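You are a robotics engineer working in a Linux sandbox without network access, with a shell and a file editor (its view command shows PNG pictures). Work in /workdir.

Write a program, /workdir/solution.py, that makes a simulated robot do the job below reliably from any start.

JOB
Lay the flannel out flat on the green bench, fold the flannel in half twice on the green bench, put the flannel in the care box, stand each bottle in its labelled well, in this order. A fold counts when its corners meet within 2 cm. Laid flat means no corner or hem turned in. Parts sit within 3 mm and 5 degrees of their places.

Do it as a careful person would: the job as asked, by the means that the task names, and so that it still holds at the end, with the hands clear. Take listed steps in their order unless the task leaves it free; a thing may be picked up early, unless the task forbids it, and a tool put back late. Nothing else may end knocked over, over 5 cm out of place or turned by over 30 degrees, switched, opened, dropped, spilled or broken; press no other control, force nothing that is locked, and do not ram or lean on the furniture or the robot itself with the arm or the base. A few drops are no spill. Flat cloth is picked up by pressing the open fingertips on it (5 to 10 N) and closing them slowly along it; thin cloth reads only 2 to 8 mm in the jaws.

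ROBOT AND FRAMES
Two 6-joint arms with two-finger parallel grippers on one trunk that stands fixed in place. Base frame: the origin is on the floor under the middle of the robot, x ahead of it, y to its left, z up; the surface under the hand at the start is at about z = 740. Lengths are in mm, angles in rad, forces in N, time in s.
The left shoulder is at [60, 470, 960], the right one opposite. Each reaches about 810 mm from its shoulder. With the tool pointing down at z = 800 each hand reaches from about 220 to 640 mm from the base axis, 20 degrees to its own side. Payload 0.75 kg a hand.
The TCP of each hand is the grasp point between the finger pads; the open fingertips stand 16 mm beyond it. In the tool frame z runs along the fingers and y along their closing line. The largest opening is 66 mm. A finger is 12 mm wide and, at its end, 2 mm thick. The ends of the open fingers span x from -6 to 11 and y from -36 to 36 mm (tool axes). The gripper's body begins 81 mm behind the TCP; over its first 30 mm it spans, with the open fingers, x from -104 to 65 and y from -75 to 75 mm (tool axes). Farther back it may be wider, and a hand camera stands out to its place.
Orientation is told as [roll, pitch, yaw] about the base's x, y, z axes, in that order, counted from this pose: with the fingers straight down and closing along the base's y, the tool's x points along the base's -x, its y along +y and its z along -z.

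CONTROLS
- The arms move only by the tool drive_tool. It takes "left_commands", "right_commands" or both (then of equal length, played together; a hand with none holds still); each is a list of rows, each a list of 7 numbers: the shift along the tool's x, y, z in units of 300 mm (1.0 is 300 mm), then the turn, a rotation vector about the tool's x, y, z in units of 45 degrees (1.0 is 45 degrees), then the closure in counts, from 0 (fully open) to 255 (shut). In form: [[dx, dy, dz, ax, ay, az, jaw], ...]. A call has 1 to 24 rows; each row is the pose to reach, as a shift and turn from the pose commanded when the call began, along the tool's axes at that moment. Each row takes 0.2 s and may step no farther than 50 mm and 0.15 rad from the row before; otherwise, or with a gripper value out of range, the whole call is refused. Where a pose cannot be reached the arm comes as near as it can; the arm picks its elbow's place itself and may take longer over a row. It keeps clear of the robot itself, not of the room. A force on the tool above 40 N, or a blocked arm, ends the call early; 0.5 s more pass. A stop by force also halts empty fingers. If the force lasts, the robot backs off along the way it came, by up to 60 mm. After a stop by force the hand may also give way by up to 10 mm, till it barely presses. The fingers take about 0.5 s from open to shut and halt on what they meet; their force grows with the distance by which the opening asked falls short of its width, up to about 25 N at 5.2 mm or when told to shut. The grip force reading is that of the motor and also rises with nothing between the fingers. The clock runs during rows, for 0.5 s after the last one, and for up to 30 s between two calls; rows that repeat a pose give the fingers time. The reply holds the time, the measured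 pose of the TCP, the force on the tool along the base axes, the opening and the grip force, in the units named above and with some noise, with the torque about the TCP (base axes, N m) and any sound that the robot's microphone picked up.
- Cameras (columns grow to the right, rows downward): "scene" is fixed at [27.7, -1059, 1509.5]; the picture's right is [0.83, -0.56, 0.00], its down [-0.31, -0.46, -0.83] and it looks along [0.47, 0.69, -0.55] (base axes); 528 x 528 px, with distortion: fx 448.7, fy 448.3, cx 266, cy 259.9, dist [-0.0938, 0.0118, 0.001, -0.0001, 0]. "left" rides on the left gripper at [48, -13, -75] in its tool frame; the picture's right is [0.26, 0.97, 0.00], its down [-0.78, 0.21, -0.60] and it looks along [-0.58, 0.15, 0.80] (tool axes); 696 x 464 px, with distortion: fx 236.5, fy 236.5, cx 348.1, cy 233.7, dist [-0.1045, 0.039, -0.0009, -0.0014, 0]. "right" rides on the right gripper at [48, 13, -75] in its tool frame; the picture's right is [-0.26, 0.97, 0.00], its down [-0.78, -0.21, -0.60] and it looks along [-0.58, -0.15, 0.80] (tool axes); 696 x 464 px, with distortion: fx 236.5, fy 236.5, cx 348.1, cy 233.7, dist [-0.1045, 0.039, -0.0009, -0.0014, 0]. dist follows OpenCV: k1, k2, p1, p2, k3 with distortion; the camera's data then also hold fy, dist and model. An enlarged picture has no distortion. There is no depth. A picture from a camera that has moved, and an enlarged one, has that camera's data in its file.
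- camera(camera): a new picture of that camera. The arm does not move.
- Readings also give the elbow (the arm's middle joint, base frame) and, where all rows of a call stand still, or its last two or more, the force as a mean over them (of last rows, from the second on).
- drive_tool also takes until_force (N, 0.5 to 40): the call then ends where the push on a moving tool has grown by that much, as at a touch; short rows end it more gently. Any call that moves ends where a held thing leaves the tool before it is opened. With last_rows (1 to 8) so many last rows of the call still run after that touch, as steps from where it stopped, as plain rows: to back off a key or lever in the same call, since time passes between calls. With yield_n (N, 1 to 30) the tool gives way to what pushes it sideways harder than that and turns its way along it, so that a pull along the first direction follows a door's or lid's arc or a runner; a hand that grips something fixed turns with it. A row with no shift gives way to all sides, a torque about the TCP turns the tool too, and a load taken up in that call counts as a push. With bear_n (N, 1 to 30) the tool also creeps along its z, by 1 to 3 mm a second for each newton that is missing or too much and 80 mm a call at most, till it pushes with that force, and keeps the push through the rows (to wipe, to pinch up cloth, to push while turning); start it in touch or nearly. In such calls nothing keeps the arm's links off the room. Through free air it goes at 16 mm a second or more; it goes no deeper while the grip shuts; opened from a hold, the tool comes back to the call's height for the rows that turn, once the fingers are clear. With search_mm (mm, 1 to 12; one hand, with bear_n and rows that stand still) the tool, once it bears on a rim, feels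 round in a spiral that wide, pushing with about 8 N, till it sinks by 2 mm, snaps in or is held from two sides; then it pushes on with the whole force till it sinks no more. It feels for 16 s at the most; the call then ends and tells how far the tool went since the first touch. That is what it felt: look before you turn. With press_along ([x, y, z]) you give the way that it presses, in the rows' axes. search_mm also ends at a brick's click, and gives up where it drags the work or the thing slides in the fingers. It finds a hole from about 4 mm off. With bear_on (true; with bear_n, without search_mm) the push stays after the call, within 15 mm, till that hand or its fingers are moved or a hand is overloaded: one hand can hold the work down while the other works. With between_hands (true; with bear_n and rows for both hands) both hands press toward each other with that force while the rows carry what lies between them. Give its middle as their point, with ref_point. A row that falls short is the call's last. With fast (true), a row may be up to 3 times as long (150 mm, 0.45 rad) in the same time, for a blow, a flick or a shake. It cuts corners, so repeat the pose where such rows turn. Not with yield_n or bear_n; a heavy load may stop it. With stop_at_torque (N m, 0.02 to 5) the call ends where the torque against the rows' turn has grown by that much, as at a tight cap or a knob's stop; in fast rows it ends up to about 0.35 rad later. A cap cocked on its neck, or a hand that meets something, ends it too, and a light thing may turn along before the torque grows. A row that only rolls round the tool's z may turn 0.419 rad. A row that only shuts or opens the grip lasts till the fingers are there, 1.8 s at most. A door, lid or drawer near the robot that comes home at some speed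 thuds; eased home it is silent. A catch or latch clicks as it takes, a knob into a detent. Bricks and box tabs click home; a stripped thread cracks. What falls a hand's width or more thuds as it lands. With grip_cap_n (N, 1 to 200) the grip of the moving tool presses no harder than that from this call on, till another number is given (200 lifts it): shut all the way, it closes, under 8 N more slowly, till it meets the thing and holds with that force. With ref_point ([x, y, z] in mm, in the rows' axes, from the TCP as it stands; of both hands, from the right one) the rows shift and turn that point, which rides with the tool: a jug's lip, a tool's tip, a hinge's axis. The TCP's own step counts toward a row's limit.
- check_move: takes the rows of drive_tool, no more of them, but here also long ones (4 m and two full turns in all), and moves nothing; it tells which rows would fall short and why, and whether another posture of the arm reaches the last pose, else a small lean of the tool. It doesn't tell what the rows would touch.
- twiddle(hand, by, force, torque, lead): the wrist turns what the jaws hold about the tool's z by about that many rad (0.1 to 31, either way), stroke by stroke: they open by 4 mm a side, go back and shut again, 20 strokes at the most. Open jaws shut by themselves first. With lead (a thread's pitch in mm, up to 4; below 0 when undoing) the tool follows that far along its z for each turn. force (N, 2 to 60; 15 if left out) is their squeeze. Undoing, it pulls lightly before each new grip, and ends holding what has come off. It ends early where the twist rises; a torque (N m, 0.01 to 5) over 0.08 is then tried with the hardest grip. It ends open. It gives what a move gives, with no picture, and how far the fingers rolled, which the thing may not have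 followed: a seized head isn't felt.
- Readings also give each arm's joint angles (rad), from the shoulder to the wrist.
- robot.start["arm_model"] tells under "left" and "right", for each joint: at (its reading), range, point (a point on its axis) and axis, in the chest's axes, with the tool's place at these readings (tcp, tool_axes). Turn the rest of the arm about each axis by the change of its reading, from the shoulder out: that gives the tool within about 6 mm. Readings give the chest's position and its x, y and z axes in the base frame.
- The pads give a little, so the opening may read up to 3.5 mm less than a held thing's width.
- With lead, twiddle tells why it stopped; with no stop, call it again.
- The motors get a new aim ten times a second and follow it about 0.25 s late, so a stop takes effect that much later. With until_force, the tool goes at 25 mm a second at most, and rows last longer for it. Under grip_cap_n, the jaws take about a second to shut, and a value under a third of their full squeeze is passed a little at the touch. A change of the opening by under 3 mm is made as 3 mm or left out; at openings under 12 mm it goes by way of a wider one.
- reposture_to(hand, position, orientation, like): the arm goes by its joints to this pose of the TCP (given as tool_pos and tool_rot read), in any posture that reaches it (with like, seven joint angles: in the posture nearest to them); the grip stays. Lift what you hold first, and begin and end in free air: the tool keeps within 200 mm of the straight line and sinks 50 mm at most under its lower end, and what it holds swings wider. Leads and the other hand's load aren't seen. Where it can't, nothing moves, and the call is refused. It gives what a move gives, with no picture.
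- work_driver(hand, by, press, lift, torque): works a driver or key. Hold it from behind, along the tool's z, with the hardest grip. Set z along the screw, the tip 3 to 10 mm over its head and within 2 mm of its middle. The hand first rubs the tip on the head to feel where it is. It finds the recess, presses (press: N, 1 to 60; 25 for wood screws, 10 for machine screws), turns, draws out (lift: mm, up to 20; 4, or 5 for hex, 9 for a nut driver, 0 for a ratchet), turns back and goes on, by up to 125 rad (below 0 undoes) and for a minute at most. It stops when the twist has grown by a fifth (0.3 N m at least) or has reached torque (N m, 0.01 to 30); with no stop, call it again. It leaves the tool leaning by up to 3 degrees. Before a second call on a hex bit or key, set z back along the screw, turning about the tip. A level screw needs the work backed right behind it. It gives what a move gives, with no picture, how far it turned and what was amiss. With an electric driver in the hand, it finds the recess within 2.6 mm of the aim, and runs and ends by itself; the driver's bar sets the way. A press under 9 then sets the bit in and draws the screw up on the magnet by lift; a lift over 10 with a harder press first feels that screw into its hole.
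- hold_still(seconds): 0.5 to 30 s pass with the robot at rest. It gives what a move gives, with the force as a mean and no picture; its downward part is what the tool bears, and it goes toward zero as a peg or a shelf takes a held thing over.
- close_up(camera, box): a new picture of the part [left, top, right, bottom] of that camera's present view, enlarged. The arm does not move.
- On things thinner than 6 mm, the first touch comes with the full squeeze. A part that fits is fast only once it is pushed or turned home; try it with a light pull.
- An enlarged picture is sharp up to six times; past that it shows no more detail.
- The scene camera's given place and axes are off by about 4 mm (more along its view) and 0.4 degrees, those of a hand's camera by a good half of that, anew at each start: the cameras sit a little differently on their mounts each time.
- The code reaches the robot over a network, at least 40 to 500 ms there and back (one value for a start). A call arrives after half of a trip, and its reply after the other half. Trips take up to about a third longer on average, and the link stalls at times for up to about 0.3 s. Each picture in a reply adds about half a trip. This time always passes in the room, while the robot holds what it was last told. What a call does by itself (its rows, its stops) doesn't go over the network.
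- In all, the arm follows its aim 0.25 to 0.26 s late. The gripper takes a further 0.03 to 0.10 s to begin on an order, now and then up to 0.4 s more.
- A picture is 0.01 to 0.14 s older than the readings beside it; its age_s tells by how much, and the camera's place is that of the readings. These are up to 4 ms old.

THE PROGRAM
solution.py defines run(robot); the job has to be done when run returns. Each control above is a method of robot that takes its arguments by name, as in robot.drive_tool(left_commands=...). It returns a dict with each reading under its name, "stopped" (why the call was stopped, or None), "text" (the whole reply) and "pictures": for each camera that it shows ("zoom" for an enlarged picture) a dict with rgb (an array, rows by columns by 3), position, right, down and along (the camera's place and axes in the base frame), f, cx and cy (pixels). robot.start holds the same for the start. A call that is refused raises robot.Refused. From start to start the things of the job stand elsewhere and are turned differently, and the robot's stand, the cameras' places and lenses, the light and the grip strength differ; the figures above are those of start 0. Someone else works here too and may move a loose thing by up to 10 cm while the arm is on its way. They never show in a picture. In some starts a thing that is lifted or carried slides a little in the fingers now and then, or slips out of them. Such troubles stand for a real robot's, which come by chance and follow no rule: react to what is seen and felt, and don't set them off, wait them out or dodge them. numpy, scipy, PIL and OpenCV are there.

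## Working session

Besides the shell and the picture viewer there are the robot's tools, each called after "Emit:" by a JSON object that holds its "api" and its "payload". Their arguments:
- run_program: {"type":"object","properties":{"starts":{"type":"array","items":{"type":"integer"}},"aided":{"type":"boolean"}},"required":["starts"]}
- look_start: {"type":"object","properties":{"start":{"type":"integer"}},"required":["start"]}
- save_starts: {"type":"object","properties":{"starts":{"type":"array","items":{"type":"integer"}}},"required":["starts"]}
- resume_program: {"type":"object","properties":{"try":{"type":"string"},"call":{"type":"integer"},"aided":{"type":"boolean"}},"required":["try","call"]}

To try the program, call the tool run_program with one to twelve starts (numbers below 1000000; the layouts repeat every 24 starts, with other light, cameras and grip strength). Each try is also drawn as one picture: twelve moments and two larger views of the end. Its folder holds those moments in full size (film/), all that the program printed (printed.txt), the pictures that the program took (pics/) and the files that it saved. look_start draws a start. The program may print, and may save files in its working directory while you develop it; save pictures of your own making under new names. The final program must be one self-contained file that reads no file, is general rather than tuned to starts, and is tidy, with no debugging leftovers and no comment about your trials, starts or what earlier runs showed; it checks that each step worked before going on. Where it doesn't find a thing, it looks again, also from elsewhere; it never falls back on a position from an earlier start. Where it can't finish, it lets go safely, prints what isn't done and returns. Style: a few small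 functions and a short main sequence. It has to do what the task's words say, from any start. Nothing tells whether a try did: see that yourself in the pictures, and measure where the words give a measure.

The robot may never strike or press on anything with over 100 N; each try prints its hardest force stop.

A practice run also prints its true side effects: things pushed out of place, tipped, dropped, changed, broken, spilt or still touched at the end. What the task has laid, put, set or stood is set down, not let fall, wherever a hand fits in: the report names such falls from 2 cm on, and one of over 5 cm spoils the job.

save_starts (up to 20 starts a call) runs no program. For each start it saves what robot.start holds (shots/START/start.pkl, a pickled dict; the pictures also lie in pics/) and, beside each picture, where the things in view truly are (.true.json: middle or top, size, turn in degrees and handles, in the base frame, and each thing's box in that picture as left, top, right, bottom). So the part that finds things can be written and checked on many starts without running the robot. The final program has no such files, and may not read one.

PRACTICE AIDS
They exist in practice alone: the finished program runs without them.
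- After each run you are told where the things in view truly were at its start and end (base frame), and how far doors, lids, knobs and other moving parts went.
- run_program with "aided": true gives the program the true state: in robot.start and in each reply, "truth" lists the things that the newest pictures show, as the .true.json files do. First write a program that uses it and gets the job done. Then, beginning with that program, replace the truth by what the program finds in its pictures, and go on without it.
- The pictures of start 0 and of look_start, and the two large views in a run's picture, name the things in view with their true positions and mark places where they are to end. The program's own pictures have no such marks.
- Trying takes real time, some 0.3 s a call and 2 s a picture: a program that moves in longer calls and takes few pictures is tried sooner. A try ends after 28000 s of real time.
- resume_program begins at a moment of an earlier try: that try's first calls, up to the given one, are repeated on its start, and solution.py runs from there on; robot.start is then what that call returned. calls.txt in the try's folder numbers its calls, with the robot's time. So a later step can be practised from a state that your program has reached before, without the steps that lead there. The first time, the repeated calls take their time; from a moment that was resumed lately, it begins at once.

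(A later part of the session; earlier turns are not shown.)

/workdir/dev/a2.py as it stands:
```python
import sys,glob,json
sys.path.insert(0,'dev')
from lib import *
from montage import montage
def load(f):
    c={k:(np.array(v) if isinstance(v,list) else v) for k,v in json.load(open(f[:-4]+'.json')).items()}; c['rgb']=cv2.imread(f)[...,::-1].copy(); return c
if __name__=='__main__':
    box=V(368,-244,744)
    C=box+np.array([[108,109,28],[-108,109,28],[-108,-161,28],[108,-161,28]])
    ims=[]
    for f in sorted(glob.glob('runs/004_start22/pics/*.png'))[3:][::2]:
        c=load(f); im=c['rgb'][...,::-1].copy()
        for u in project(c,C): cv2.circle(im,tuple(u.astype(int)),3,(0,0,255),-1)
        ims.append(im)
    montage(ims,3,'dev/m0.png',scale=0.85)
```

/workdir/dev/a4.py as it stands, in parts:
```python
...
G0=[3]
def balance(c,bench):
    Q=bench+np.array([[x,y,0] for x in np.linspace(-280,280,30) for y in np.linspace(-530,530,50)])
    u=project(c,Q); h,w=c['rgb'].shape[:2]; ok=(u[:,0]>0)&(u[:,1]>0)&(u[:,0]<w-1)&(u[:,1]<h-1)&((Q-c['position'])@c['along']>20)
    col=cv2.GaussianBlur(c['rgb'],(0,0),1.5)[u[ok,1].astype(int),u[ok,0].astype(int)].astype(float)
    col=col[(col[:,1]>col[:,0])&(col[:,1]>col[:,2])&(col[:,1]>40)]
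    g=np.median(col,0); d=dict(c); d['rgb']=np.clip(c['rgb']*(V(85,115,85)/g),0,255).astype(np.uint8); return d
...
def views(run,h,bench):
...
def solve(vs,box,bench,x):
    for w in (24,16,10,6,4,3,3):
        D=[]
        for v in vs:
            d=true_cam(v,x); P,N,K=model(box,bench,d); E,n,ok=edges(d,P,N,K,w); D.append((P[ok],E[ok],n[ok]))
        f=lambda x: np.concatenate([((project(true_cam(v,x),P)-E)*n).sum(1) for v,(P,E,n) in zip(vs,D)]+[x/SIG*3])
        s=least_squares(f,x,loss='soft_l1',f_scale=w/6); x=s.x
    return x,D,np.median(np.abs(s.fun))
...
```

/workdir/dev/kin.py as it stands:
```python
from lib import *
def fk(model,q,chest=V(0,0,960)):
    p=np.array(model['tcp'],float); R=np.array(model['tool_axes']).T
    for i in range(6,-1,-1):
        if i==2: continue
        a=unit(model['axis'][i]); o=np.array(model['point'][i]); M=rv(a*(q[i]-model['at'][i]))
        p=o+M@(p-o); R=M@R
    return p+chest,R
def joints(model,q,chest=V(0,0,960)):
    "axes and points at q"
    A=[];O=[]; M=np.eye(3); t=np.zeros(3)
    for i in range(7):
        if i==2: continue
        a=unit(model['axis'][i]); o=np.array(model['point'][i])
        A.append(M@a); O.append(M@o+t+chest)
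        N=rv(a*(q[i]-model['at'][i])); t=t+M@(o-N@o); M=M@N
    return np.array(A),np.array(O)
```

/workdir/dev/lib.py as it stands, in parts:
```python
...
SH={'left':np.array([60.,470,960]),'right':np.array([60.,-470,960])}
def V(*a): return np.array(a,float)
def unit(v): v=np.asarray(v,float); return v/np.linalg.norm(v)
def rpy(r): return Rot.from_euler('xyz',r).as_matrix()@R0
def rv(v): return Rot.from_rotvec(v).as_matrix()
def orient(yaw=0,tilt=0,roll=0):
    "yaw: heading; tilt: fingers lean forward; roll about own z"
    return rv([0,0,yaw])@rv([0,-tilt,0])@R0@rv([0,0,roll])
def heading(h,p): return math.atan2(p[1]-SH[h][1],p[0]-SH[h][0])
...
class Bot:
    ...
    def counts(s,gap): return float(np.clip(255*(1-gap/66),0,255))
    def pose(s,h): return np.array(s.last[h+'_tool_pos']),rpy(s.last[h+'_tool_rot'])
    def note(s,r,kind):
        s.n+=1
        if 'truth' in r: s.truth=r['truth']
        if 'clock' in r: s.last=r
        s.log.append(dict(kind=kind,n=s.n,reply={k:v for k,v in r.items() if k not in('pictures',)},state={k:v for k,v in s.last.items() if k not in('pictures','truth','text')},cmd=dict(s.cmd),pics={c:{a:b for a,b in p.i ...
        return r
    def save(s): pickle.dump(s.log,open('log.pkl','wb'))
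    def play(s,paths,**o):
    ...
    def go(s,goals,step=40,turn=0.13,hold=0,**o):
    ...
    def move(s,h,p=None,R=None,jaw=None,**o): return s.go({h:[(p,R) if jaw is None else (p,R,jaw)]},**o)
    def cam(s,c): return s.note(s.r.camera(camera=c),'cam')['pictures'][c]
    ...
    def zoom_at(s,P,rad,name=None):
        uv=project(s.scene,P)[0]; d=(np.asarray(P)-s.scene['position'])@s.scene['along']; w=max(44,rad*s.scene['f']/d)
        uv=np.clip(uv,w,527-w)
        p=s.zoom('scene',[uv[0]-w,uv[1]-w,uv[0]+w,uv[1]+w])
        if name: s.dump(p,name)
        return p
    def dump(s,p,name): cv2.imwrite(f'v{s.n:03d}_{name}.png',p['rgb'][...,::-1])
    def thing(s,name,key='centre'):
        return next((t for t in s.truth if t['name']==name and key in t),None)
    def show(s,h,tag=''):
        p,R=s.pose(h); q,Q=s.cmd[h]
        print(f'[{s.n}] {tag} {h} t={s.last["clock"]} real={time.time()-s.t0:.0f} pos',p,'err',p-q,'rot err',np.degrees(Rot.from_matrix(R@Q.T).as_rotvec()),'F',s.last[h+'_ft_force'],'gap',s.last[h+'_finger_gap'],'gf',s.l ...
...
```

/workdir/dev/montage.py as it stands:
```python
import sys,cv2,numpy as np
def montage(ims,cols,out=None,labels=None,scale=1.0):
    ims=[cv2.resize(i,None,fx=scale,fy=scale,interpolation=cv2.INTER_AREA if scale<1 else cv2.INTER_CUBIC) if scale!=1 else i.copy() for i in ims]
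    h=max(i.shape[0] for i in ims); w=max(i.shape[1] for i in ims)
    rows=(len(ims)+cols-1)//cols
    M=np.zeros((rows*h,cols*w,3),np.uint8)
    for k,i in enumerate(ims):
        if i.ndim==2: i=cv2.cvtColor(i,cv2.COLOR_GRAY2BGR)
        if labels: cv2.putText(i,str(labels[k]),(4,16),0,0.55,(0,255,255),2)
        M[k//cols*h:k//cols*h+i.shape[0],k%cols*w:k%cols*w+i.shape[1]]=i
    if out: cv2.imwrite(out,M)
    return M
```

View /workdir/dev/m0.png

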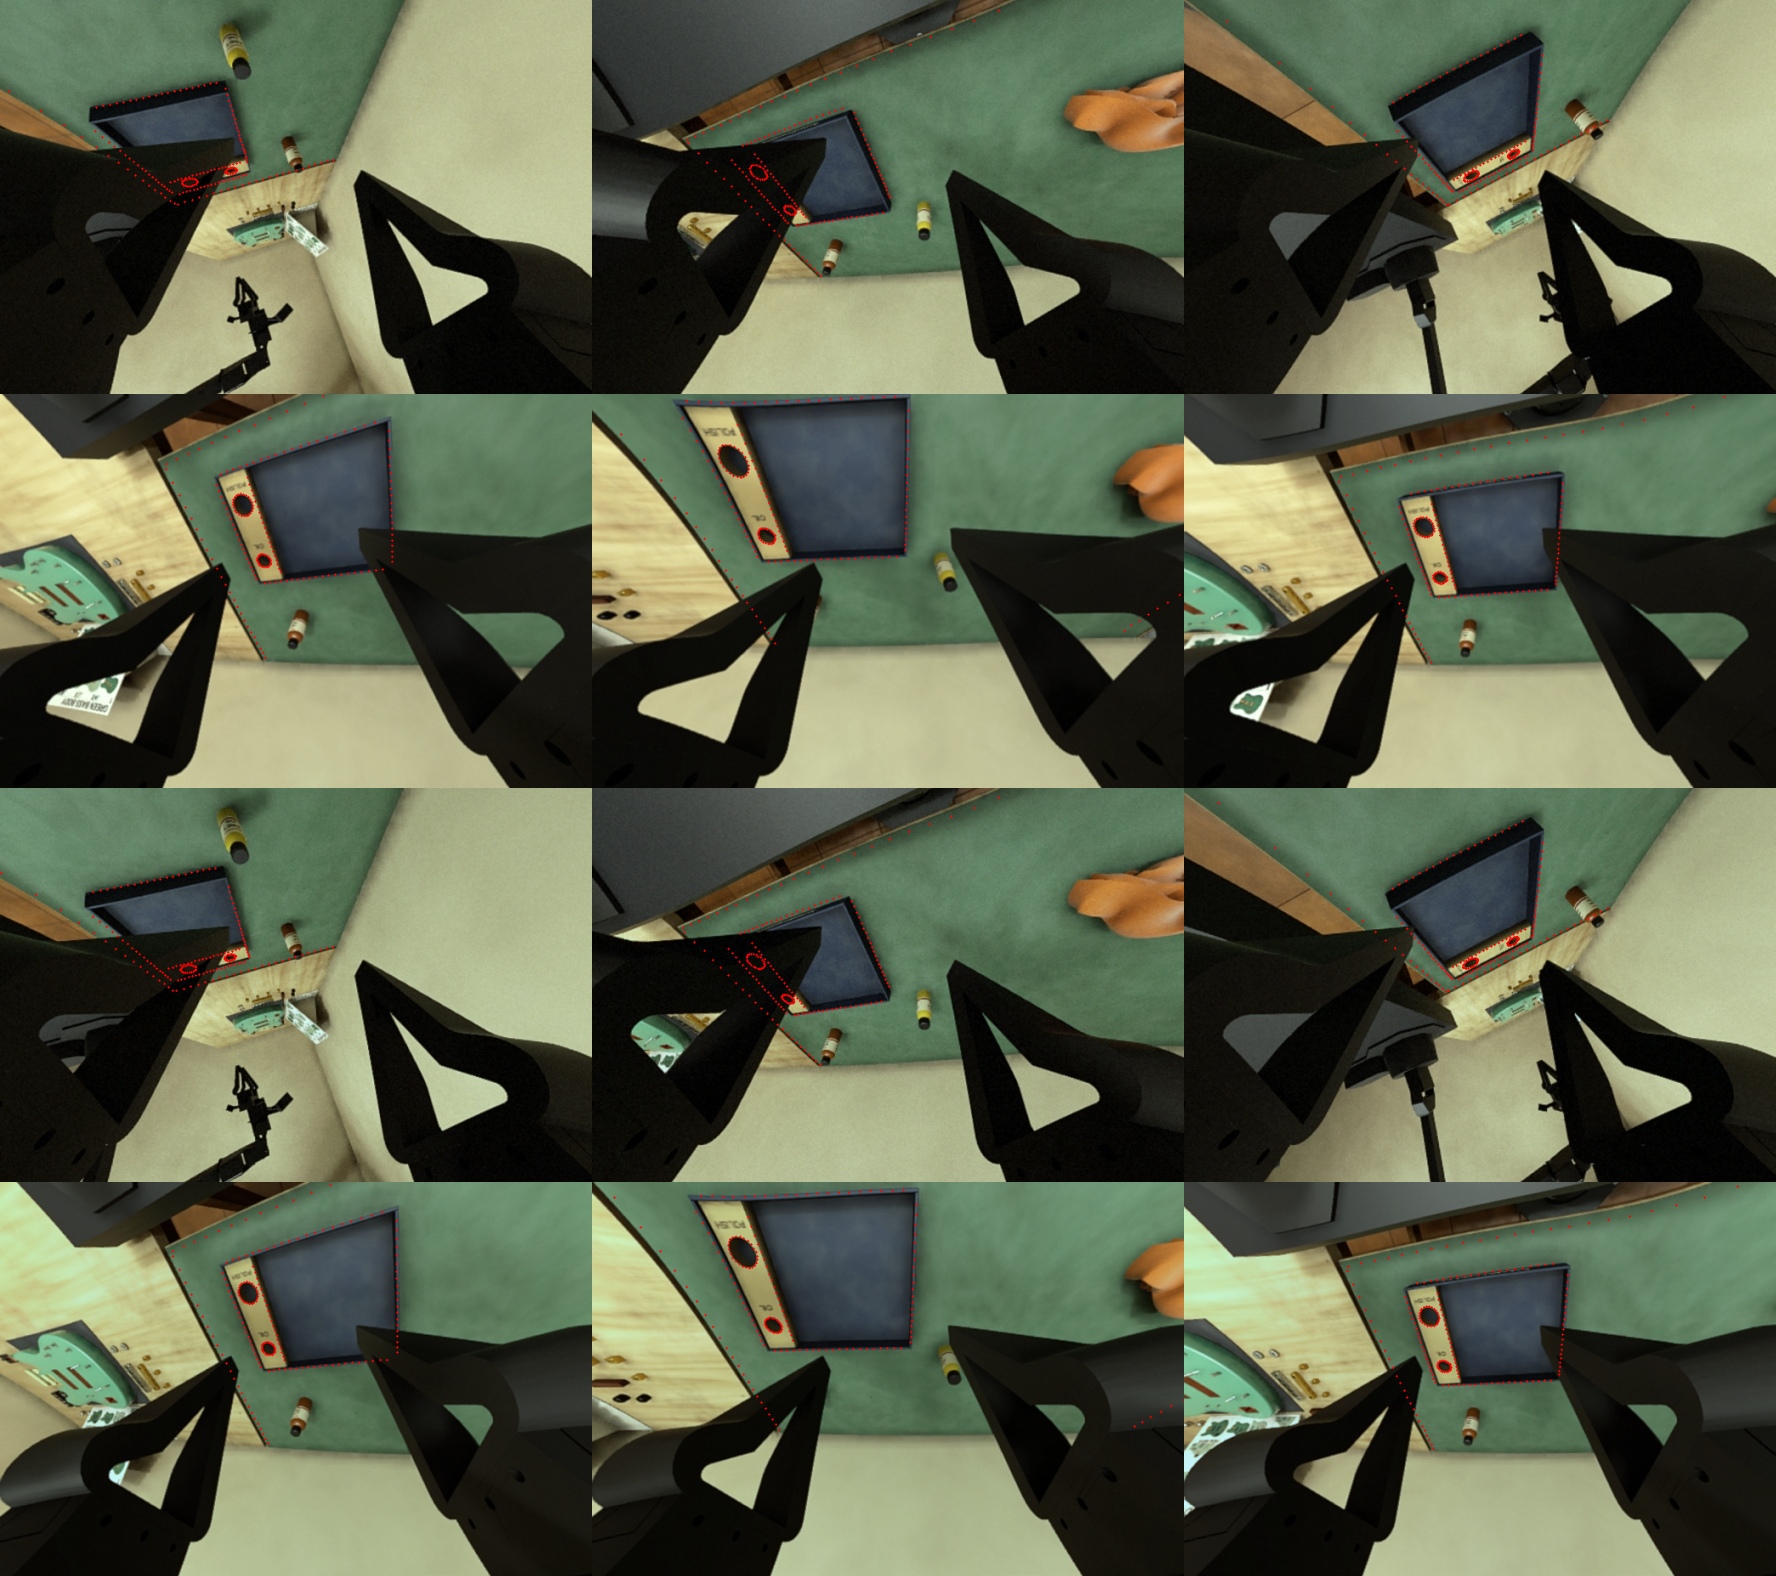

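```bash
cd /workdir; cat > dev/a5.py <<'E'
import sys,json
sys.path.insert(0,'dev')
from a4 import *
import a4
box=V(368,-244,744); bench=V(498,20,740)
vs=views('runs/004_start22','right',bench); vl=views('runs/004_start22','left',bench)
for g in (-4,-7,-10):
    a4.G0[0]=g
    for v in (vl,vs):
        x,D,res=solve(v,box,bench,np.zeros(12)); print(g,np.round(x,2).tolist(),'res %.2f'%res)
a4.G0[0]=-7
for s in range(0,27):
    st=pickle.load(open(f'shots/{s}/start.pkl','rb'))
    T={}
    for c in ('scene','left','right'):
        for t in json.load(open(f'shots/{s}/pics/000_{c}.true.json'))['things']: T[(t['name'],'centre' in t)]=t
    bench=V(*T[('green bench',False)]['top']); box=V(*T[('care box',False)]['top']); out=[]
    for h in SH:
        q=st[h+'_joint angles']
        v=dict(c=balance(st['pictures'][h],bench),q=q,AO=joints(st['arm_model'][h],q),R=rpy(st[h+'_tool_rot']),p=np.array(st[h+'_tool_pos']))
        x,D,res=solve([v],box,bench,np.zeros(12)); A,O=v['AO']
        out+=[h,len(D[0][0]),'rot',x[:6]@A,'tcp',(np.radians(x[:6])[:,None]*np.cross(A,v['p']-O)).sum(0),'%.2f'%res]
    print(s,*out)
E
python3 dev/a5.py
```

```text
-4 [-0.68, -0.03, 0.03, 1.24, 0.63, -5.76, 0.04, -0.01, 0.0, -0.49, 0.27, -1.93] res 0.38
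-4 [2.21, -1.51, 1.42, -4.52, -1.16, 3.92, -0.22, 0.71, -0.0, -7.87, 2.21, 0.97] res 0.39
-7 [-0.56, -0.05, 0.1, 1.24, 0.57, -5.54, 0.01, 0.02, 0.0, 0.47, 0.49, -3.68] res 0.27
-7 [2.05, -0.48, 0.21, -4.38, -0.32, 3.83, -0.09, 0.41, -0.01, -5.47, 3.05, 0.82] res 0.34
-10 [-0.46, -0.12, 0.24, 1.22, 0.5, -5.29, -0.07, 0.03, 0.0, 1.22, 0.16, -5.89] res 0.36
-10 [2.01, 0.87, -1.35, -4.29, 0.73, 3.73, -0.03, 0.05, -0.01, -2.21, 3.42, 0.17] res 0.41
0 left 28 rot [-0.8  1.9  1.8] tcp [-3.3  1.2  3.4] 0.11 right 81 rot [ 1.4 -0.6  0.4] tcp [-0.5  5.3  4.9] 0.11
1 left 52 rot [-2.1  1.9 -1. ] tcp [-4.5  1.3 -1.5] 0.24 right 108 rot [-1.4 -0.9  3.3] tcp [-2.9 -2.   8. ] 0.26
2 left 39 rot [-1.1  3.2  3.6] tcp [0.  5.2 1.2] 0.08 right 87 rot [ 0.2 -0.2  2. ] tcp [-0.8  1.4  6.9] 0.20
3 left 51 rot [ 0.3 -0.5  1.1] tcp [-1.7  4.5  7. ] 0.20 right 112 rot [ 0.7 -1.3 -0.5] tcp [-2.1  2.7  3.7] 0.51
4 left 33 rot [ 2.9 -1.2  1.8] tcp [ 7.4 15.9  4.5] 0.10 right 104 rot [ 1.4 -0.4 -0.6] tcp [-0.9  1.3  6.2] 0.26
5 left 32 rot [-0.1 -0.8 -2.2] tcp [-0.3 -3.8 -2.8] 0.13 right 78 rot [ 1.4 -1.9 -2.6] tcp [ 4.3 -0.2  7.6] 0.32
6 left 26 rot [ 1.2 -2.3 -0.5] tcp [ 4.1  1.  -1.2] 0.14 right 77 rot [ 0.6 -1.7 -1.9] tcp [-0.1 -2.3  2.4] 0.27
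7 left 28 rot [ 1.2 -1.4  1.9] tcp [0.7 1.5 1.5] 0.12 right 94 rot [0.9 0.6 0.3] tcp [-4.6  3.5  5.3] 0.28
8 left 20 rot [ 1.8  0.6 -0.2] tcp [-2.3  6.9  0.2] 0.04 right 62 rot [ 3.5  1.2 -2.5] tcp [-4.3  3.5  7.5] 0.11
9 left 33 rot [ 3.3 -2.5 -1.2] tcp [3.1 9.1 1.8] 0.09 right 60 rot [-0.1  0.1  1. ] tcp [-2.9 -0.4  6.4] 0.31
10 left 35 rot [-2.   2.7  3.6] tcp [-2.5 -3.5 -1.7] 0.18 right 64 rot [ 0.7  0.8 -1.2] tcp [-4.  -0.9 -4.2] 0.27
11 left 33 rot [-0.4  2.3  0.9] tcp [ 2.8  5.8 -1. ] 0.10 right 78 rot [-1.6  3.6  1.8] tcp [-7.6 -1.4  3.2] 0.28
12 left 32 rot [-1.  -1.7  2.6] tcp [-1.  -6.9  1.1] 0.16 right 98 rot [-0.1 -3.7 -3.5] tcp [ -4.1 -11.7   5.6] 0.21
13 left 39 rot [-1.9  2.4  3.3] tcp [ 1.5  0.7 -1.9] 0.19 right 96 rot [ 1.8 -1.2 -0.8] tcp [4.7 4.9 0.9] 0.23
14 left 65 rot [-1.1  3.3  1. ] tcp [-1.6  3.1 -1.6] 0.13 right 104 rot [ 2.  -2.2 -0.3] tcp [3.1 2.2 4.7] 0.20
15 left 47 rot [ 0.4  1.2 -3.4] tcp [1.9 6.  1. ] 0.20 right 67 rot [ 1.1 -0.9 -2.7] tcp [-3.4 -1.3  3.3] 0.15
16 left 43 rot [-0.1  1.7 -2. ] tcp [4.1 7.6 2.3] 0.17 right 12 rot [-3.3 -4.4  7.9] tcp [ 14.2 -10.3  27.5] 0.48
17 left 56 rot [ 2.5 -2.5  0.2] tcp [ 3.  13.   1.6] 0.18 right 71 rot [-2.  -1.4  2.4] tcp [-0.8 -7.  11.7] 0.31
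18 left 27 rot [ 2.   0.3 -4.6] tcp [ 2.7  8.3 -2.1] 0.18 right 61 rot [-0.  -0.4 -1.3] tcp [-1.1 -2.7  3.1] 0.40
19 left 57 rot [ 0.7 -0.4  0.1] tcp [0.7 2.3 0.1] 0.17 right 99 rot [-1.  -3.6  1.1] tcp [ 4.4 -5.  13.7] 0.38
20 left 20 rot [ 2.4 -2.6 -0.6] tcp [ 9.   7.4 -2.6] 0.08 right 83 rot [-1.6 -1.8 -1.3] tcp [0.5 0.5 9.4] 0.28
21 left 38 rot [ 0.6 -0.1 -3.6] tcp [ 1.1  2.2 -0.7] 0.13 right 86 rot [-1.8  1.5 -0.3] tcp [-5.7 -7.1  1. ] 0.14
22 left 31 rot [-0.3  1.2 -4.9] tcp [-1.9  0.8  2. ] 0.14 right 101 rot [-3.2 -2.4 -1.4] tcp [ 8.2  2.7 -4.9] 0.41
23 left 30 rot [1.2 1.1 2.4] tcp [-0.6  6.7 -4. ] 0.12 right 114 rot [ 1.  -1.3 -1.2] tcp [-0.5  0.5  4.4] 0.38
24 left 32 rot [-0.8  1.8  1.7] tcp [-4.5  1.1  4.1] 0.08 right 78 rot [ 0.1 -0.9  0.4] tcp [ 2.3 -0.1  2.2] 0.26
25 left 46 rot [-2.   1.9 -0.5] tcp [-5.9 -5.3  2.3] 0.22 right 78 rot [-1.4 -0.8  3.9] tcp [-0.3 -0.5  6. ] 0.12
26 left 37 rot [-1.4  3.1  3.6] tcp [-0.3  4.2  3.3] 0.08 right 68 rot [ 0.3 -0.   1.5] tcp [1.  2.5 7.5] 0.27
```

```bash
cd /workdir; cat > dev/lib2.py <<'E'
OFF={'left':np.zeros(6),'right':np.zeros(6)}
def chain(h,p,R):
    W=p-199.7*R[:,2]; d=W-SH[h]; r=math.hypot(*d[:2]); u=V(d[0]/r,d[1]/r,0); n=V(-u[1],u[0],0); D=min(np.linalg.norm(d),605)
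    el=math.atan2(d[2],r)+math.acos((305.9**2+D*D-300**2)/(2*305.9*D)); E=SH[h]+305.9*(u*math.cos(el)+V(0,0,math.sin(el)))
    f=unit(W-E); s=1 if h=='right' else -1
    return np.array([V(0,0,s),n,n,s*f,unit(np.cross(f,R[:,2])),s*R[:,2]]),np.array([SH[h],SH[h],E,W,W,W])
def slop(h,p,R):
    A,O=chain(h,p,R); w=np.radians(OFF[h]); return (w[:,None]*np.cross(A,p-O)).sum(0),w@A
def to_read(h,p,R):
    dp,dr=slop(h,p,R); return p-dp,rv(-dr)@R
def to_true(h,p,R):
    dp,dr=slop(h,p,R); return p+dp,rv(dr)@R
class Bot2(Bot):
    def tgo(s,goals,**o):
        return s.go({h:[(*to_read(h,np.asarray(w[0],float),w[1]),*w[2:]) for w in g] for h,g in goals.items()},**o)
    def tmove(s,h,p,R,jaw=None,**o): return s.tgo({h:[(p,R) if jaw is None else (p,R,jaw)]},**o)
    def tip(s,h):
        p,R=to_true(h,*s.pose(h)); return p+16*R[:,2]
    def settle(s,goals,tol=1.5,n=3):
        for _ in range(n):
            g={}
            for h,(p,R) in goals.items():
                p,R=to_read(h,p,R); q,Q=s.pose(h)
                if np.linalg.norm(p-q)>tol or Rot.from_matrix(R@Q.T).magnitude()>0.015: g[h]=[(s.cmd[h][0]+p-q,R@Q.T@s.cmd[h][1])]
            if not g: break
            s.go(g)
    def cloth(s,name,rad=260,z=None):
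        t=s.thing('flannel'); c=V(*t['centre'])
        s.zoom_at(c,rad,name); t=s.thing('flannel'); print(f'[{s.n}]',name,t and (t['own_corners'],t['lies_open'],t['top_z']))
        return t
    def pinch(s,h,P,R,gap=30,press=7,rows=8,dbg=None):
        P=np.asarray(P,float); j=s.counts(gap); T=lambda z: V(P[0],P[1],z)-16*R[:,2]
        s.tgo({h:[(T(840),R,j),(T(765),R,j)]}); s.settle({h:(T(765),R)}); s.show(h,'hover')
        if dbg: s.dump(s.cam(h),dbg+'_hover')
        r=s.move(h,s.cmd[h][0]-V(0,0,45),step=5,until_force=4); s.show(h,'touch'); print('  tip',s.tip(h))
        p,Q=s.cmd[h]; down=[float(x) for x in Q.T@V(0,0,-1)]
        r=s.play({h:[(p,Q,j)]*3+[(p,Q,j+(255-j)*k/rows) for k in range(1,rows+1)]+[(p,Q,255)]*2},bear_n=press,press_along=down); s.show(h,'shut'); print('  tip',s.tip(h), r['text'].split('chest axes')[1][60:])
        if dbg: s.dump(s.cam(h),dbg+'_shut')
E
cat > dev/e2.py <<'E'
def run(robot):
    b=Bot2(robot)
    OFF['left'][:]=[-0.56,-0.05,0.1,1.24,0.57,-5.54]; OFF['right'][:]=[2.05,-0.48,0.21,-4.38,-0.32,3.83]
    try:
        t=b.cloth('start',150)
        C=np.array(t['own_corners']); c=C[1]; inn=unit((V(*t['centre'])-c)*[1,1,0])
        P=c+inn*22; h='left'
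        R=orient(heading(h,P),0.25)
        b.pinch(h,P,R,dbg='p1')
        b.cloth('pinched',150)
        b.tmove(h,V(P[0],P[1],900),R); b.show(h); b.cloth('lift1')
        b.tmove(h,V(450,220,1200),orient(heading(h,V(450,220,0)),0.9)); b.show(h); b.cloth('lift2',300)
        b.note(robot.hold_still(seconds=2),'hold'); b.cloth('lift3',300)
        b.dump(b.cam('left'),'l')
        b.tgo({h:[(V(450,220,1130),orient(heading(h,V(450,220,0)),0.9)),(V(450,500,900),orient(0,0.3)),(V(450,400,800),orient(-0.2,0.3)),(V(450,100,790),orient(-0.7,0.3))]}); b.show(h); b.cloth('drag',300)
    finally: b.save()
E
cat dev/lib.py dev/lib2.py dev/e2.py > solution.py
cat > dev/mv.py <<'E'
import sys,glob,cv2,os
sys.path.insert(0,'/workdir/dev')
from montage import montage
pat=sys.argv[1]; cols=int(sys.argv[2]) if len(sys.argv)>2 else 4; sc=float(sys.argv[3]) if len(sys.argv)>3 else .75
f=sorted(glob.glob(pat))
if len(sys.argv)>4: f=eval('f['+sys.argv[4]+']')
ims=[cv2.imread(x) for x in f]
ims=[cv2.resize(i,None,fx=528/max(i.shape[:2]),fy=528/max(i.shape[:2]),interpolation=cv2.INTER_AREA) for i in ims]
montage(ims,cols,'/workdir/dev/m0.png',[(x.split('/')[-2].split('start')[-1]+' ' if '*' in pat.split('/')[1] else '')+os.path.basename(x)[:-4] for x in f],sc); print(len(f))
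E
```

```text
(no output)
```

Emit:
{"api": "run_program", "payload": {"starts": [22], "aided": true}}

```text
start 22: the program ran to its end; ended at 28 s after 18 calls; force stops 0; side effects: ck flannel is still touched; picture: runs/005_start22/film.png
truly, at the start (base frame, mm): flannel middle [372.0, 298.0, 759.0], its own corners [[403.0, 265.0, 741.0], [331.0, 192.0, 741.0], [291.0, 307.0, 747.0], [441.0, 428.0, 750.0]], 25% lying open; green bench top [498.0, 20.0, 740.0], turned -90.0 degrees; care box top [368.0, -244.0, 744.0], turned -90.0 degrees; polish bottle middle [594.0, -344.0, 791.0], turned -138.0 degrees; oil bottle middle [500.0, -66.0, 785.0], turned -89.0 degrees; care box middle [368.0, -270.0, 756.0], turned -90.0 degrees
truly, at the end (base frame, mm): flannel middle [476.0, 234.0, 753.0], its own corners [[377.0, 211.0, 741.0], [455.0, 76.0, 757.0], [359.0, 245.0, 741.0], [585.0, 242.0, 741.0]], 30% lying open; green bench top [498.0, 20.0, 740.0], turned -90.0 degrees; care box top [368.0, -244.0, 744.0], turned -90.0 degrees; polish bottle middle [594.0, -344.0, 791.0], turned -138.0 degrees; oil bottle middle [500.0, -66.0, 785.0], turned -89.0 degrees; care box middle [368.0, -270.0, 756.0], turned -90.0 degrees
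[1] start ([[403.0, 265.0, 741.0], [331.0, 192.0, 741.0], [291.0, 307.0, 747.0], [441.0, 428.0, 750.0]], 0.25, 805.0)
[4] hover left t=4.7 real=5 pos [336.3 211.4 780.3] err [ 3.4 -2.3  4. ] rot err [-0.5 -0.6  0.1] F [0.9, 0.8, 2.8] gap 30.0 gf 0.1
   stopped: stopped in row 6 (left hand): the force on the tool changed by as much as was asked; the commanded pose now lies on the row's line, as far along as the tool got
[6] touch left t=7.1 real=11 pos [335.4 210.4 762.9] err [0. 0. 0.] rot err [-0.6 -0.6 -0.3] F [1.0, -1.5, -0.1] gap 30.0 gf 0.4
  tip [338.2 211.4 746.8]
   stopped: None
[7] shut left t=12.1 real=23 pos [336.4 207.5 760.9] err [0. 0. 0.] rot err [-1.  -1.1 -0.3] F [-1.8, 1.4, 8.7] gap 2.1 gf 33.4
  tip [339.5 208.5 744.9] , 1.0]]
[9] pinched ([[402.0, 262.0, 741.0], [342.0, 179.0, 741.0], [289.0, 307.0, 744.0], [441.0, 428.0, 750.0]], 0.24, 799.0)
[10]  left t=14.5 real=32 pos [333.4 216.9 887.2] err [ -6.8   6.6 -13.5] rot err [ 0.6  0.6 -0. ] F [0.6, -0.2, -5.6] gap 1.9 gf 33.0
[11] lift1 ([[403.0, 239.0, 741.0], [330.0, 198.0, 859.0], [289.0, 309.0, 746.0], [441.0, 428.0, 750.0]], 0.25, 880.0)
[12]  left t=17.6 real=38 pos [ 444.4  224.3 1190.2] err [ -6.2   6.2 -11.7] rot err [ 0.2  0.6 -0.3] F [-3.4, 2.2, -3.8] gap 1.9 gf 33.1
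[13] lift2 ([[424.0, 182.0, 922.0], [455.0, 192.0, 1187.0], [397.0, 241.0, 919.0], [518.0, 157.0, 804.0]], 0.15, 1190.0)
[15] lift3 ([[460.0, 158.0, 923.0], [458.0, 191.0, 1186.0], [402.0, 187.0, 921.0], [537.0, 231.0, 803.0]], 0.15, 1191.0)
[17]  left t=27.3 real=58 pos [444.4 103.2 785.4] err [-5.5  6.9 -5.3] rot err [-0.2  0.1 -0. ] F [-8.3, 7.5, 2.3] gap 1.9 gf 32.6
[18] drag ([[377.0, 211.0, 741.0], [455.0, 76.0, 757.0], [359.0, 245.0, 741.0], [585.0, 242.0, 741.0]], 0.3, 779.0)
```

```bash
cd /workdir; d=$(ls -d runs/* | tail -1); cat $d/printed.txt; python3 dev/mv.py "$d/v*.png" 3 1
```

```text
[1] start ([[403.0, 265.0, 741.0], [331.0, 192.0, 741.0], [291.0, 307.0, 747.0], [441.0, 428.0, 750.0]], 0.25, 805.0)
[4] hover left t=4.7 real=5 pos [336.3 211.4 780.3] err [ 3.4 -2.3  4. ] rot err [-0.5 -0.6  0.1] F [0.9, 0.8, 2.8] gap 30.0 gf 0.1
   stopped: stopped in row 6 (left hand): the force on the tool changed by as much as was asked; the commanded pose now lies on the row's line, as far along as the tool got
[6] touch left t=7.1 real=11 pos [335.4 210.4 762.9] err [0. 0. 0.] rot err [-0.6 -0.6 -0.3] F [1.0, -1.5, -0.1] gap 30.0 gf 0.4
  tip [338.2 211.4 746.8]
   stopped: None
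[7] shut left t=12.1 real=23 pos [336.4 207.5 760.9] err [0. 0. 0.] rot err [-1.  -1.1 -0.3] F [-1.8, 1.4, 8.7] gap 2.1 gf 33.4
  tip [339.5 208.5 744.9] , 1.0]]
[9] pinched ([[402.0, 262.0, 741.0], [342.0, 179.0, 741.0], [289.0, 307.0, 744.0], [441.0, 428.0, 750.0]], 0.24, 799.0)
[10]  left t=14.5 real=32 pos [333.4 216.9 887.2] err [ -6.8   6.6 -13.5] rot err [ 0.6  0.6 -0. ] F [0.6, -0.2, -5.6] gap 1.9 gf 33.0
[11] lift1 ([[403.0, 239.0, 741.0], [330.0, 198.0, 859.0], [289.0, 309.0, 746.0], [441.0, 428.0, 750.0]], 0.25, 880.0)
[12]  left t=17.6 real=38 pos [ 444.4  224.3 1190.2] err [ -6.2   6.2 -11.7] rot err [ 0.2  0.6 -0.3] F [-3.4, 2.2, -3.8] gap 1.9 gf 33.1
[13] lift2 ([[424.0, 182.0, 922.0], [455.0, 192.0, 1187.0], [397.0, 241.0, 919.0], [518.0, 157.0, 804.0]], 0.15, 1190.0)
[15] lift3 ([[460.0, 158.0, 923.0], [458.0, 191.0, 1186.0], [402.0, 187.0, 921.0], [537.0, 231.0, 803.0]], 0.15, 1191.0)
[17]  left t=27.3 real=58 pos [444.4 103.2 785.4] err [-5.5  6.9 -5.3] rot err [-0.2  0.1 -0. ] F [-8.3, 7.5, 2.3] gap 1.9 gf 32.6
[18] drag ([[377.0, 211.0, 741.0], [455.0, 76.0, 757.0], [359.0, 245.0, 741.0], [585.0, 242.0, 741.0]], 0.3, 779.0)
9
```

View /workdir/dev/m0.png

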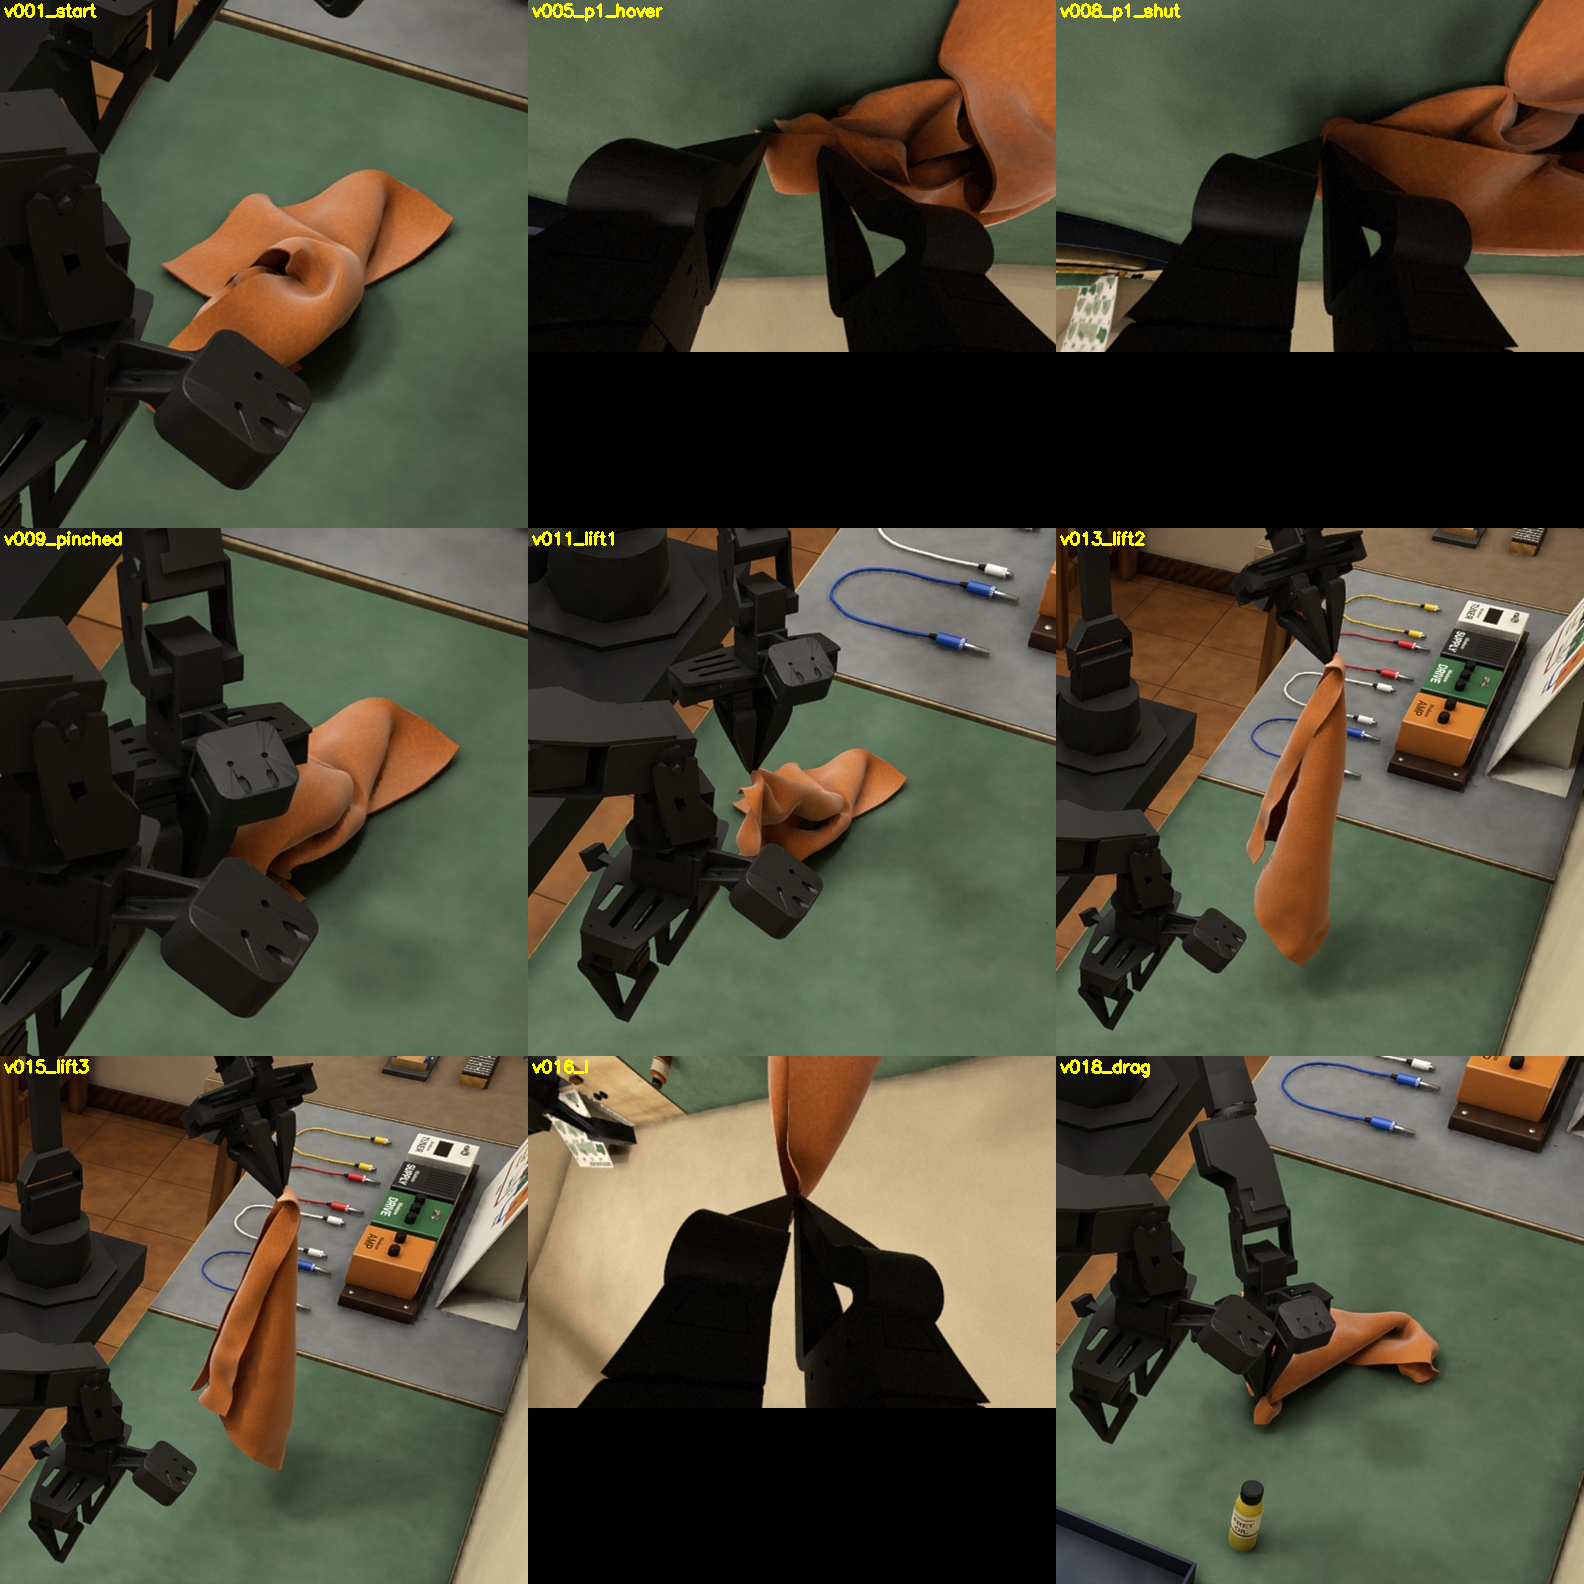

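```bash
cd /workdir; cat > dev/a6.py <<'E'
import sys
sys.path.insert(0,'dev')
from lib import *
exec(open('dev/lib2.py').read())
np.set_printoptions(precision=2,suppress=True,linewidth=200)
import matplotlib
E
cat > dev/a6.py <<'E'
import sys
sys.path.insert(0,'dev')
from lib import *
exec(open('dev/lib2.py').read())
np.set_printoptions(precision=2,suppress=True,linewidth=200)
def jac(h,p,R):
    A,O=chain(h,p,R); return np.r_[np.cross(A,p-O).T/1000,A.T]
for run in ('runs/004_start22','runs/004_start46'):
    log=[l for l in pickle.load(open(run+'/log.pkl','rb')) if l['kind']=='drive']
    for h in SH:
        rows=[];prev=None
        for l in log:
            s=l['state']; p,R=np.array(s[h+'_tool_pos']),rpy(s[h+'_tool_rot']); q,Q=l['cmd'][h]
            ja=np.delete(s[h+'_joint angles'],2)
            if prev is not None and np.abs(ja-prev).max()>0.02:
                J=jac(h,p,R); e=np.linalg.solve(J,np.r_[(p-q)/1000,Rot.from_matrix(R@Q.T).as_rotvec()]); tau=J.T@np.r_[s[h+'_ft_force'],s[h+'_moment']]
                print(run[-2:],h,'e',np.degrees(e),'tau',tau,'dir',np.sign(np.round(ja-prev,2)).astype(int)); rows.append((e,tau))
            prev=ja
        E=np.array([r[0] for r in rows]); T=np.array([r[1] for r in rows])
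        print('Kp',[round(float(1/np.polyfit(T[:,j],E[:,j],1)[0]),1) for j in range(6)])
E
python3 dev/a6.py
```

```text
22 left e [ 0.17 -0.35  0.36 -0.29  0.41  0.  ] tau [ 0.67  1.1   3.75 -0.07  2.93 -0.03] dir [ 1  1 -1  1 -1 -1]
22 left e [-0.31 -0.46  0.7  -0.08  0.49 -0.13] tau [ 0.32  1.3   3.74 -0.2   2.89 -0.07] dir [-1  1 -1  1 -1 -1]
22 left e [ 0.04  1.15 -0.46 -0.33  0.27 -0.19] tau [-0.02  0.27 -3.15 -0.02 -1.92  0.05] dir [ 1 -1  1 -1 -1  1]
22 left e [ 0.27  0.77 -0.23 -0.68 -0.23  0.8 ] tau [-0.16  0.45 -2.35 -0.12 -1.35 -0.02] dir [-1 -1  1  1 -1 -1]
22 left e [ 0.16 -0.61  0.88 -0.04 -0.03  0.51] tau [-0.48  0.61  3.11  0.09  1.78  0.08] dir [-1  1 -1 -1 -1 -1]
22 left e [ 0.09 -0.12 -0.05 -0.46  0.32 -0.19] tau [ 0.69  1.54  3.96  0.22  2.82 -0.04] dir [ 1  1 -1  1  1  1]
22 left e [-0.12  1.   -0.2  -0.3   0.29  0.33] tau [-0.05  0.54 -3.36 -0.03 -2.27 -0.09] dir [-1 -1  1  1 -1 -1]
22 left e [-0.05  0.79 -0.14  0.01  0.16 -0.13] tau [ 0.13  0.12 -3.24  0.14 -1.78 -0.03] dir [ 1 -1  1  1 -1  1]
22 left e [ 0.33 -0.39  0.33 -0.72 -0.04  0.6 ] tau [ 0.57 -0.28  2.32 -0.24  1.31 -0.09] dir [-1  1 -1  1 -1 -1]
22 left e [ 0.31 -0.2   0.24 -0.63  0.05  0.6 ] tau [-0.01  0.51  3.01  0.08  1.52  0.09] dir [ 1  1 -1 -1  1  1]
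22 left e [-0.01 -0.22  0.16 -0.46  0.24 -0.03] tau [ 0.1  -0.04  2.85 -0.19  1.78 -0.09] dir [-1  1 -1  1  1  1]
22 left e [-0.05  1.   -0.12 -0.39 -0.23 -0.26] tau [-0.67  0.99 -2.53  0.   -1.52 -0.08] dir [-1 -1  1  1 -1 -1]
22 left e [-0.33  0.37  0.64  0.6  -0.28 -0.54] tau [-0.01  1.77  1.01  0.08 -0.54 -0.  ] dir [-1 -1 -1 -1  1  1]
Kp [842.9, -595.9, 594.4, 62.7, 1054.4, 37.4]
22 right e [-0.21 -1.34  0.09  0.67  0.65 -0.45] tau [-0.06 -0.43 -0.22  0.01  0.3  -0.01] dir [ 1 -1  1 -1 -1  1]
22 right e [-0.02 -1.02  1.03 -0.07 -0.6   0.03] tau [-0.23  0.5   2.45 -0.21  1.32 -0.01] dir [ 1  1 -1 -1  1  1]
22 right e [-0.14  0.69 -0.74 -0.21  0.16  0.35] tau [-0.03 -0.27 -2.2  -0.15 -1.1  -0.01] dir [ 1 -1  1  1 -1 -1]
22 right e [-0.25 -0.65  0.41  0.11 -0.38 -0.32] tau [ 0.03  0.81  2.47 -0.11  1.06 -0.01] dir [-1  1 -1  1  1 -1]
22 right e [-0.08 -0.76  0.7   0.34 -0.33 -0.31] tau [-0.03  0.59  3.04  0.03  1.67 -0.02] dir [ 1  1 -1 -1  1  1]
22 right e [ 0.1   0.74 -0.27 -0.13  0.2   0.09] tau [ 0.27 -0.06 -3.52  0.07 -2.37 -0.02] dir [ 1 -1  1  0 -1 -1]
22 right e [ 0.2   0.79 -0.76  0.28  0.17  0.52] tau [ 0.23  0.16 -2.6   0.19 -1.61  0.03] dir [-1 -1  1 -1 -1 -1]
22 right e [-0.5   0.09  0.36  0.18  0.09 -0.85] tau [-0.29  1.09  0.26 -0.29 -0.52 -0.04] dir [ 1 -1  0  1  1  1]
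22 right e [-0.18 -0.59  0.84  0.69 -0.64 -0.02] tau [-0.03  0.68  2.96  0.16  1.53  0.  ] dir [-1  1 -1 -1  1 -1]
22 right e [ 0.08  0.34 -0.03  0.06 -0.17 -0.09] tau [-0.18 -0.13 -2.84  0.   -1.67 -0.01] dir [ 1 -1  1  1 -1  1]
22 right e [ 0.26 -0.67 -0.34 -0.15  0.61  0.55] tau [-0.09 -1.32 -1.22  0.03 -0.1   0.04] dir [ 1  1  1 -1 -1  1]
22 right e [ 0.08  0.54 -0.15  0.37 -0.79  0.3 ] tau [-0.14 -0.31 -2.71  0.02 -1.81  0.07] dir [-1 -1  1  1  1 -1]
Kp [113.3, -651.0, 283.0, 65.1, -617.9, 5.7]
46 left e [ 0.25 -0.29  0.2  -0.48  0.15  0.4 ] tau [ 0.92  1.17  3.84  0.02  2.8  -0.05] dir [ 1  1 -1  1 -1 -1]
46 left e [-0.26 -0.17 -0.27 -0.06  1.15 -0.06] tau [ 0.45  1.51  4.06 -0.22  3.14 -0.07] dir [-1  1 -1  1 -1 -1]
46 left e [ 0.05  0.86 -0.48 -0.31  0.58  0.09] tau [ 0.23  0.15 -3.07  0.08 -1.78  0.06] dir [ 1 -1  1 -1 -1  1]
46 left e [ 0.16  0.58 -0.14 -0.68 -0.12  0.41] tau [ 0.69  0.47 -2.63  0.09 -1.54 -0.06] dir [-1 -1  1  1 -1 -1]
46 left e [ 0.23 -0.38  0.77  0.07 -0.08  0.23] tau [-0.27  0.59  3.09  0.14  1.74  0.07] dir [-1  1 -1 -1 -1 -1]
46 left e [-0.15 -0.14  0.44 -0.54 -0.17 -0.7 ] tau [ 0.23  1.48  4.03 -0.01  2.88 -0.02] dir [ 1  1 -1  1  1  1]
46 left e [-0.01  1.37 -1.05 -0.72  1.02  0.55] tau [-0.34  0.02 -3.65 -0.1  -2.35 -0.06] dir [-1 -1  1  1 -1 -1]
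46 left e [-0.31  1.22 -0.89 -0.23  0.65 -0.41] tau [-0.44 -0.23 -3.47 -0.07 -1.88 -0.1 ] dir [ 1 -1  1  1 -1  1]
46 left e [ 0.26 -0.47  0.38 -0.47  0.26  0.51] tau [ 0.49 -0.4   2.46 -0.26  1.54 -0.09] dir [-1  1 -1  1 -1 -1]
46 left e [ 0.   -0.21  0.36  0.22 -0.15 -0.42] tau [-0.56  0.08  2.67 -0.03  1.4   0.08] dir [ 1  1 -1 -1  1  1]
46 left e [-0.02 -0.37  0.49 -0.18  0.17 -0.28] tau [-0.09  0.51  3.15 -0.1   1.84  0.01] dir [-1  1 -1  1  1  1]
46 left e [-0.01  1.51 -1.   -0.71  0.49  0.3 ] tau [-0.15  0.89 -2.5   0.1  -1.43 -0.07] dir [-1 -1  1  1 -1 -1]
46 left e [ 0.23  0.78  0.56  0.35 -0.46 -0.08] tau [-0.24  1.51  1.06 -0.08 -0.33 -0.05] dir [-1 -1 -1 -1  1  1]
Kp [457.6, -335.8, 360.5, -147.8, -1075.1, -32.8]
46 right e [ 0.36 -0.    0.02 -1.38  0.38  0.72] tau [ 0.18 -0.97 -0.9   0.12  0.15 -0.02] dir [ 1 -1  1 -1 -1  1]
46 right e [ 0.28 -0.12  1.51 -1.26 -0.81  0.44] tau [-0.07  0.42  2.55 -0.04  1.42  0.04] dir [ 1  1 -1  0  1  1]
46 right e [ 0.59  1.19  0.01 -1.26  0.19  1.32] tau [ 0.29 -0.02 -2.17  0.07 -1.16 -0.  ] dir [ 1 -1  1  1 -1 -1]
46 right e [ 0.41  0.07  0.9  -1.17 -0.71  0.63] tau [-0.04  0.44  2.87 -0.14  1.46 -0.02] dir [-1  1 -1  1  1 -1]
46 right e [ 0.5   0.35  0.72 -0.86 -0.16 -0.02] tau [ 0.18  0.6   2.84  0.23  1.49 -0.  ] dir [ 1  1 -1 -1  1  1]
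46 right e [ 0.54  1.67  0.32 -1.39 -0.27  0.68] tau [-0.16 -0.06 -3.46 -0.16 -2.34 -0.01] dir [ 1 -1  1 -1 -1 -1]
46 right e [ 0.2   0.76  0.18 -0.96  0.07  0.95] tau [-0.31  0.15 -2.2  -0.08 -1.33  0.09] dir [-1 -1  1 -1 -1 -1]
46 right e [ 0.58  0.68  1.23 -1.31 -0.71  0.89] tau [ 0.16  0.76  0.33  0.04 -0.53 -0.01] dir [ 1 -1  0  1  1  1]
46 right e [ 0.65 -0.15  0.91 -0.8  -0.48  1.05] tau [-0.22  0.5   2.86  0.06  1.55 -0.02] dir [-1  1 -1 -1  1 -1]
46 right e [ 0.55  1.22  0.51 -0.93 -0.36  0.69] tau [-0.31  0.08 -2.81 -0.16 -1.7   0.  ] dir [ 1 -1  1  1 -1  1]
46 right e [ 0.22  0.16  0.22 -1.26  0.26  0.63] tau [-0.11 -1.16 -1.46 -0.01 -0.34  0.03] dir [ 1  1  1 -1 -1  1]
46 right e [ 0.92  1.04  0.06 -0.97 -0.48  1.3 ] tau [ 0.25 -0.21 -2.56  0.18 -1.71  0.02] dir [-1 -1  1  1  1 -1]
Kp [147.0, 36424.8, 379.2, 143.2, -704.7, 86.2]
```

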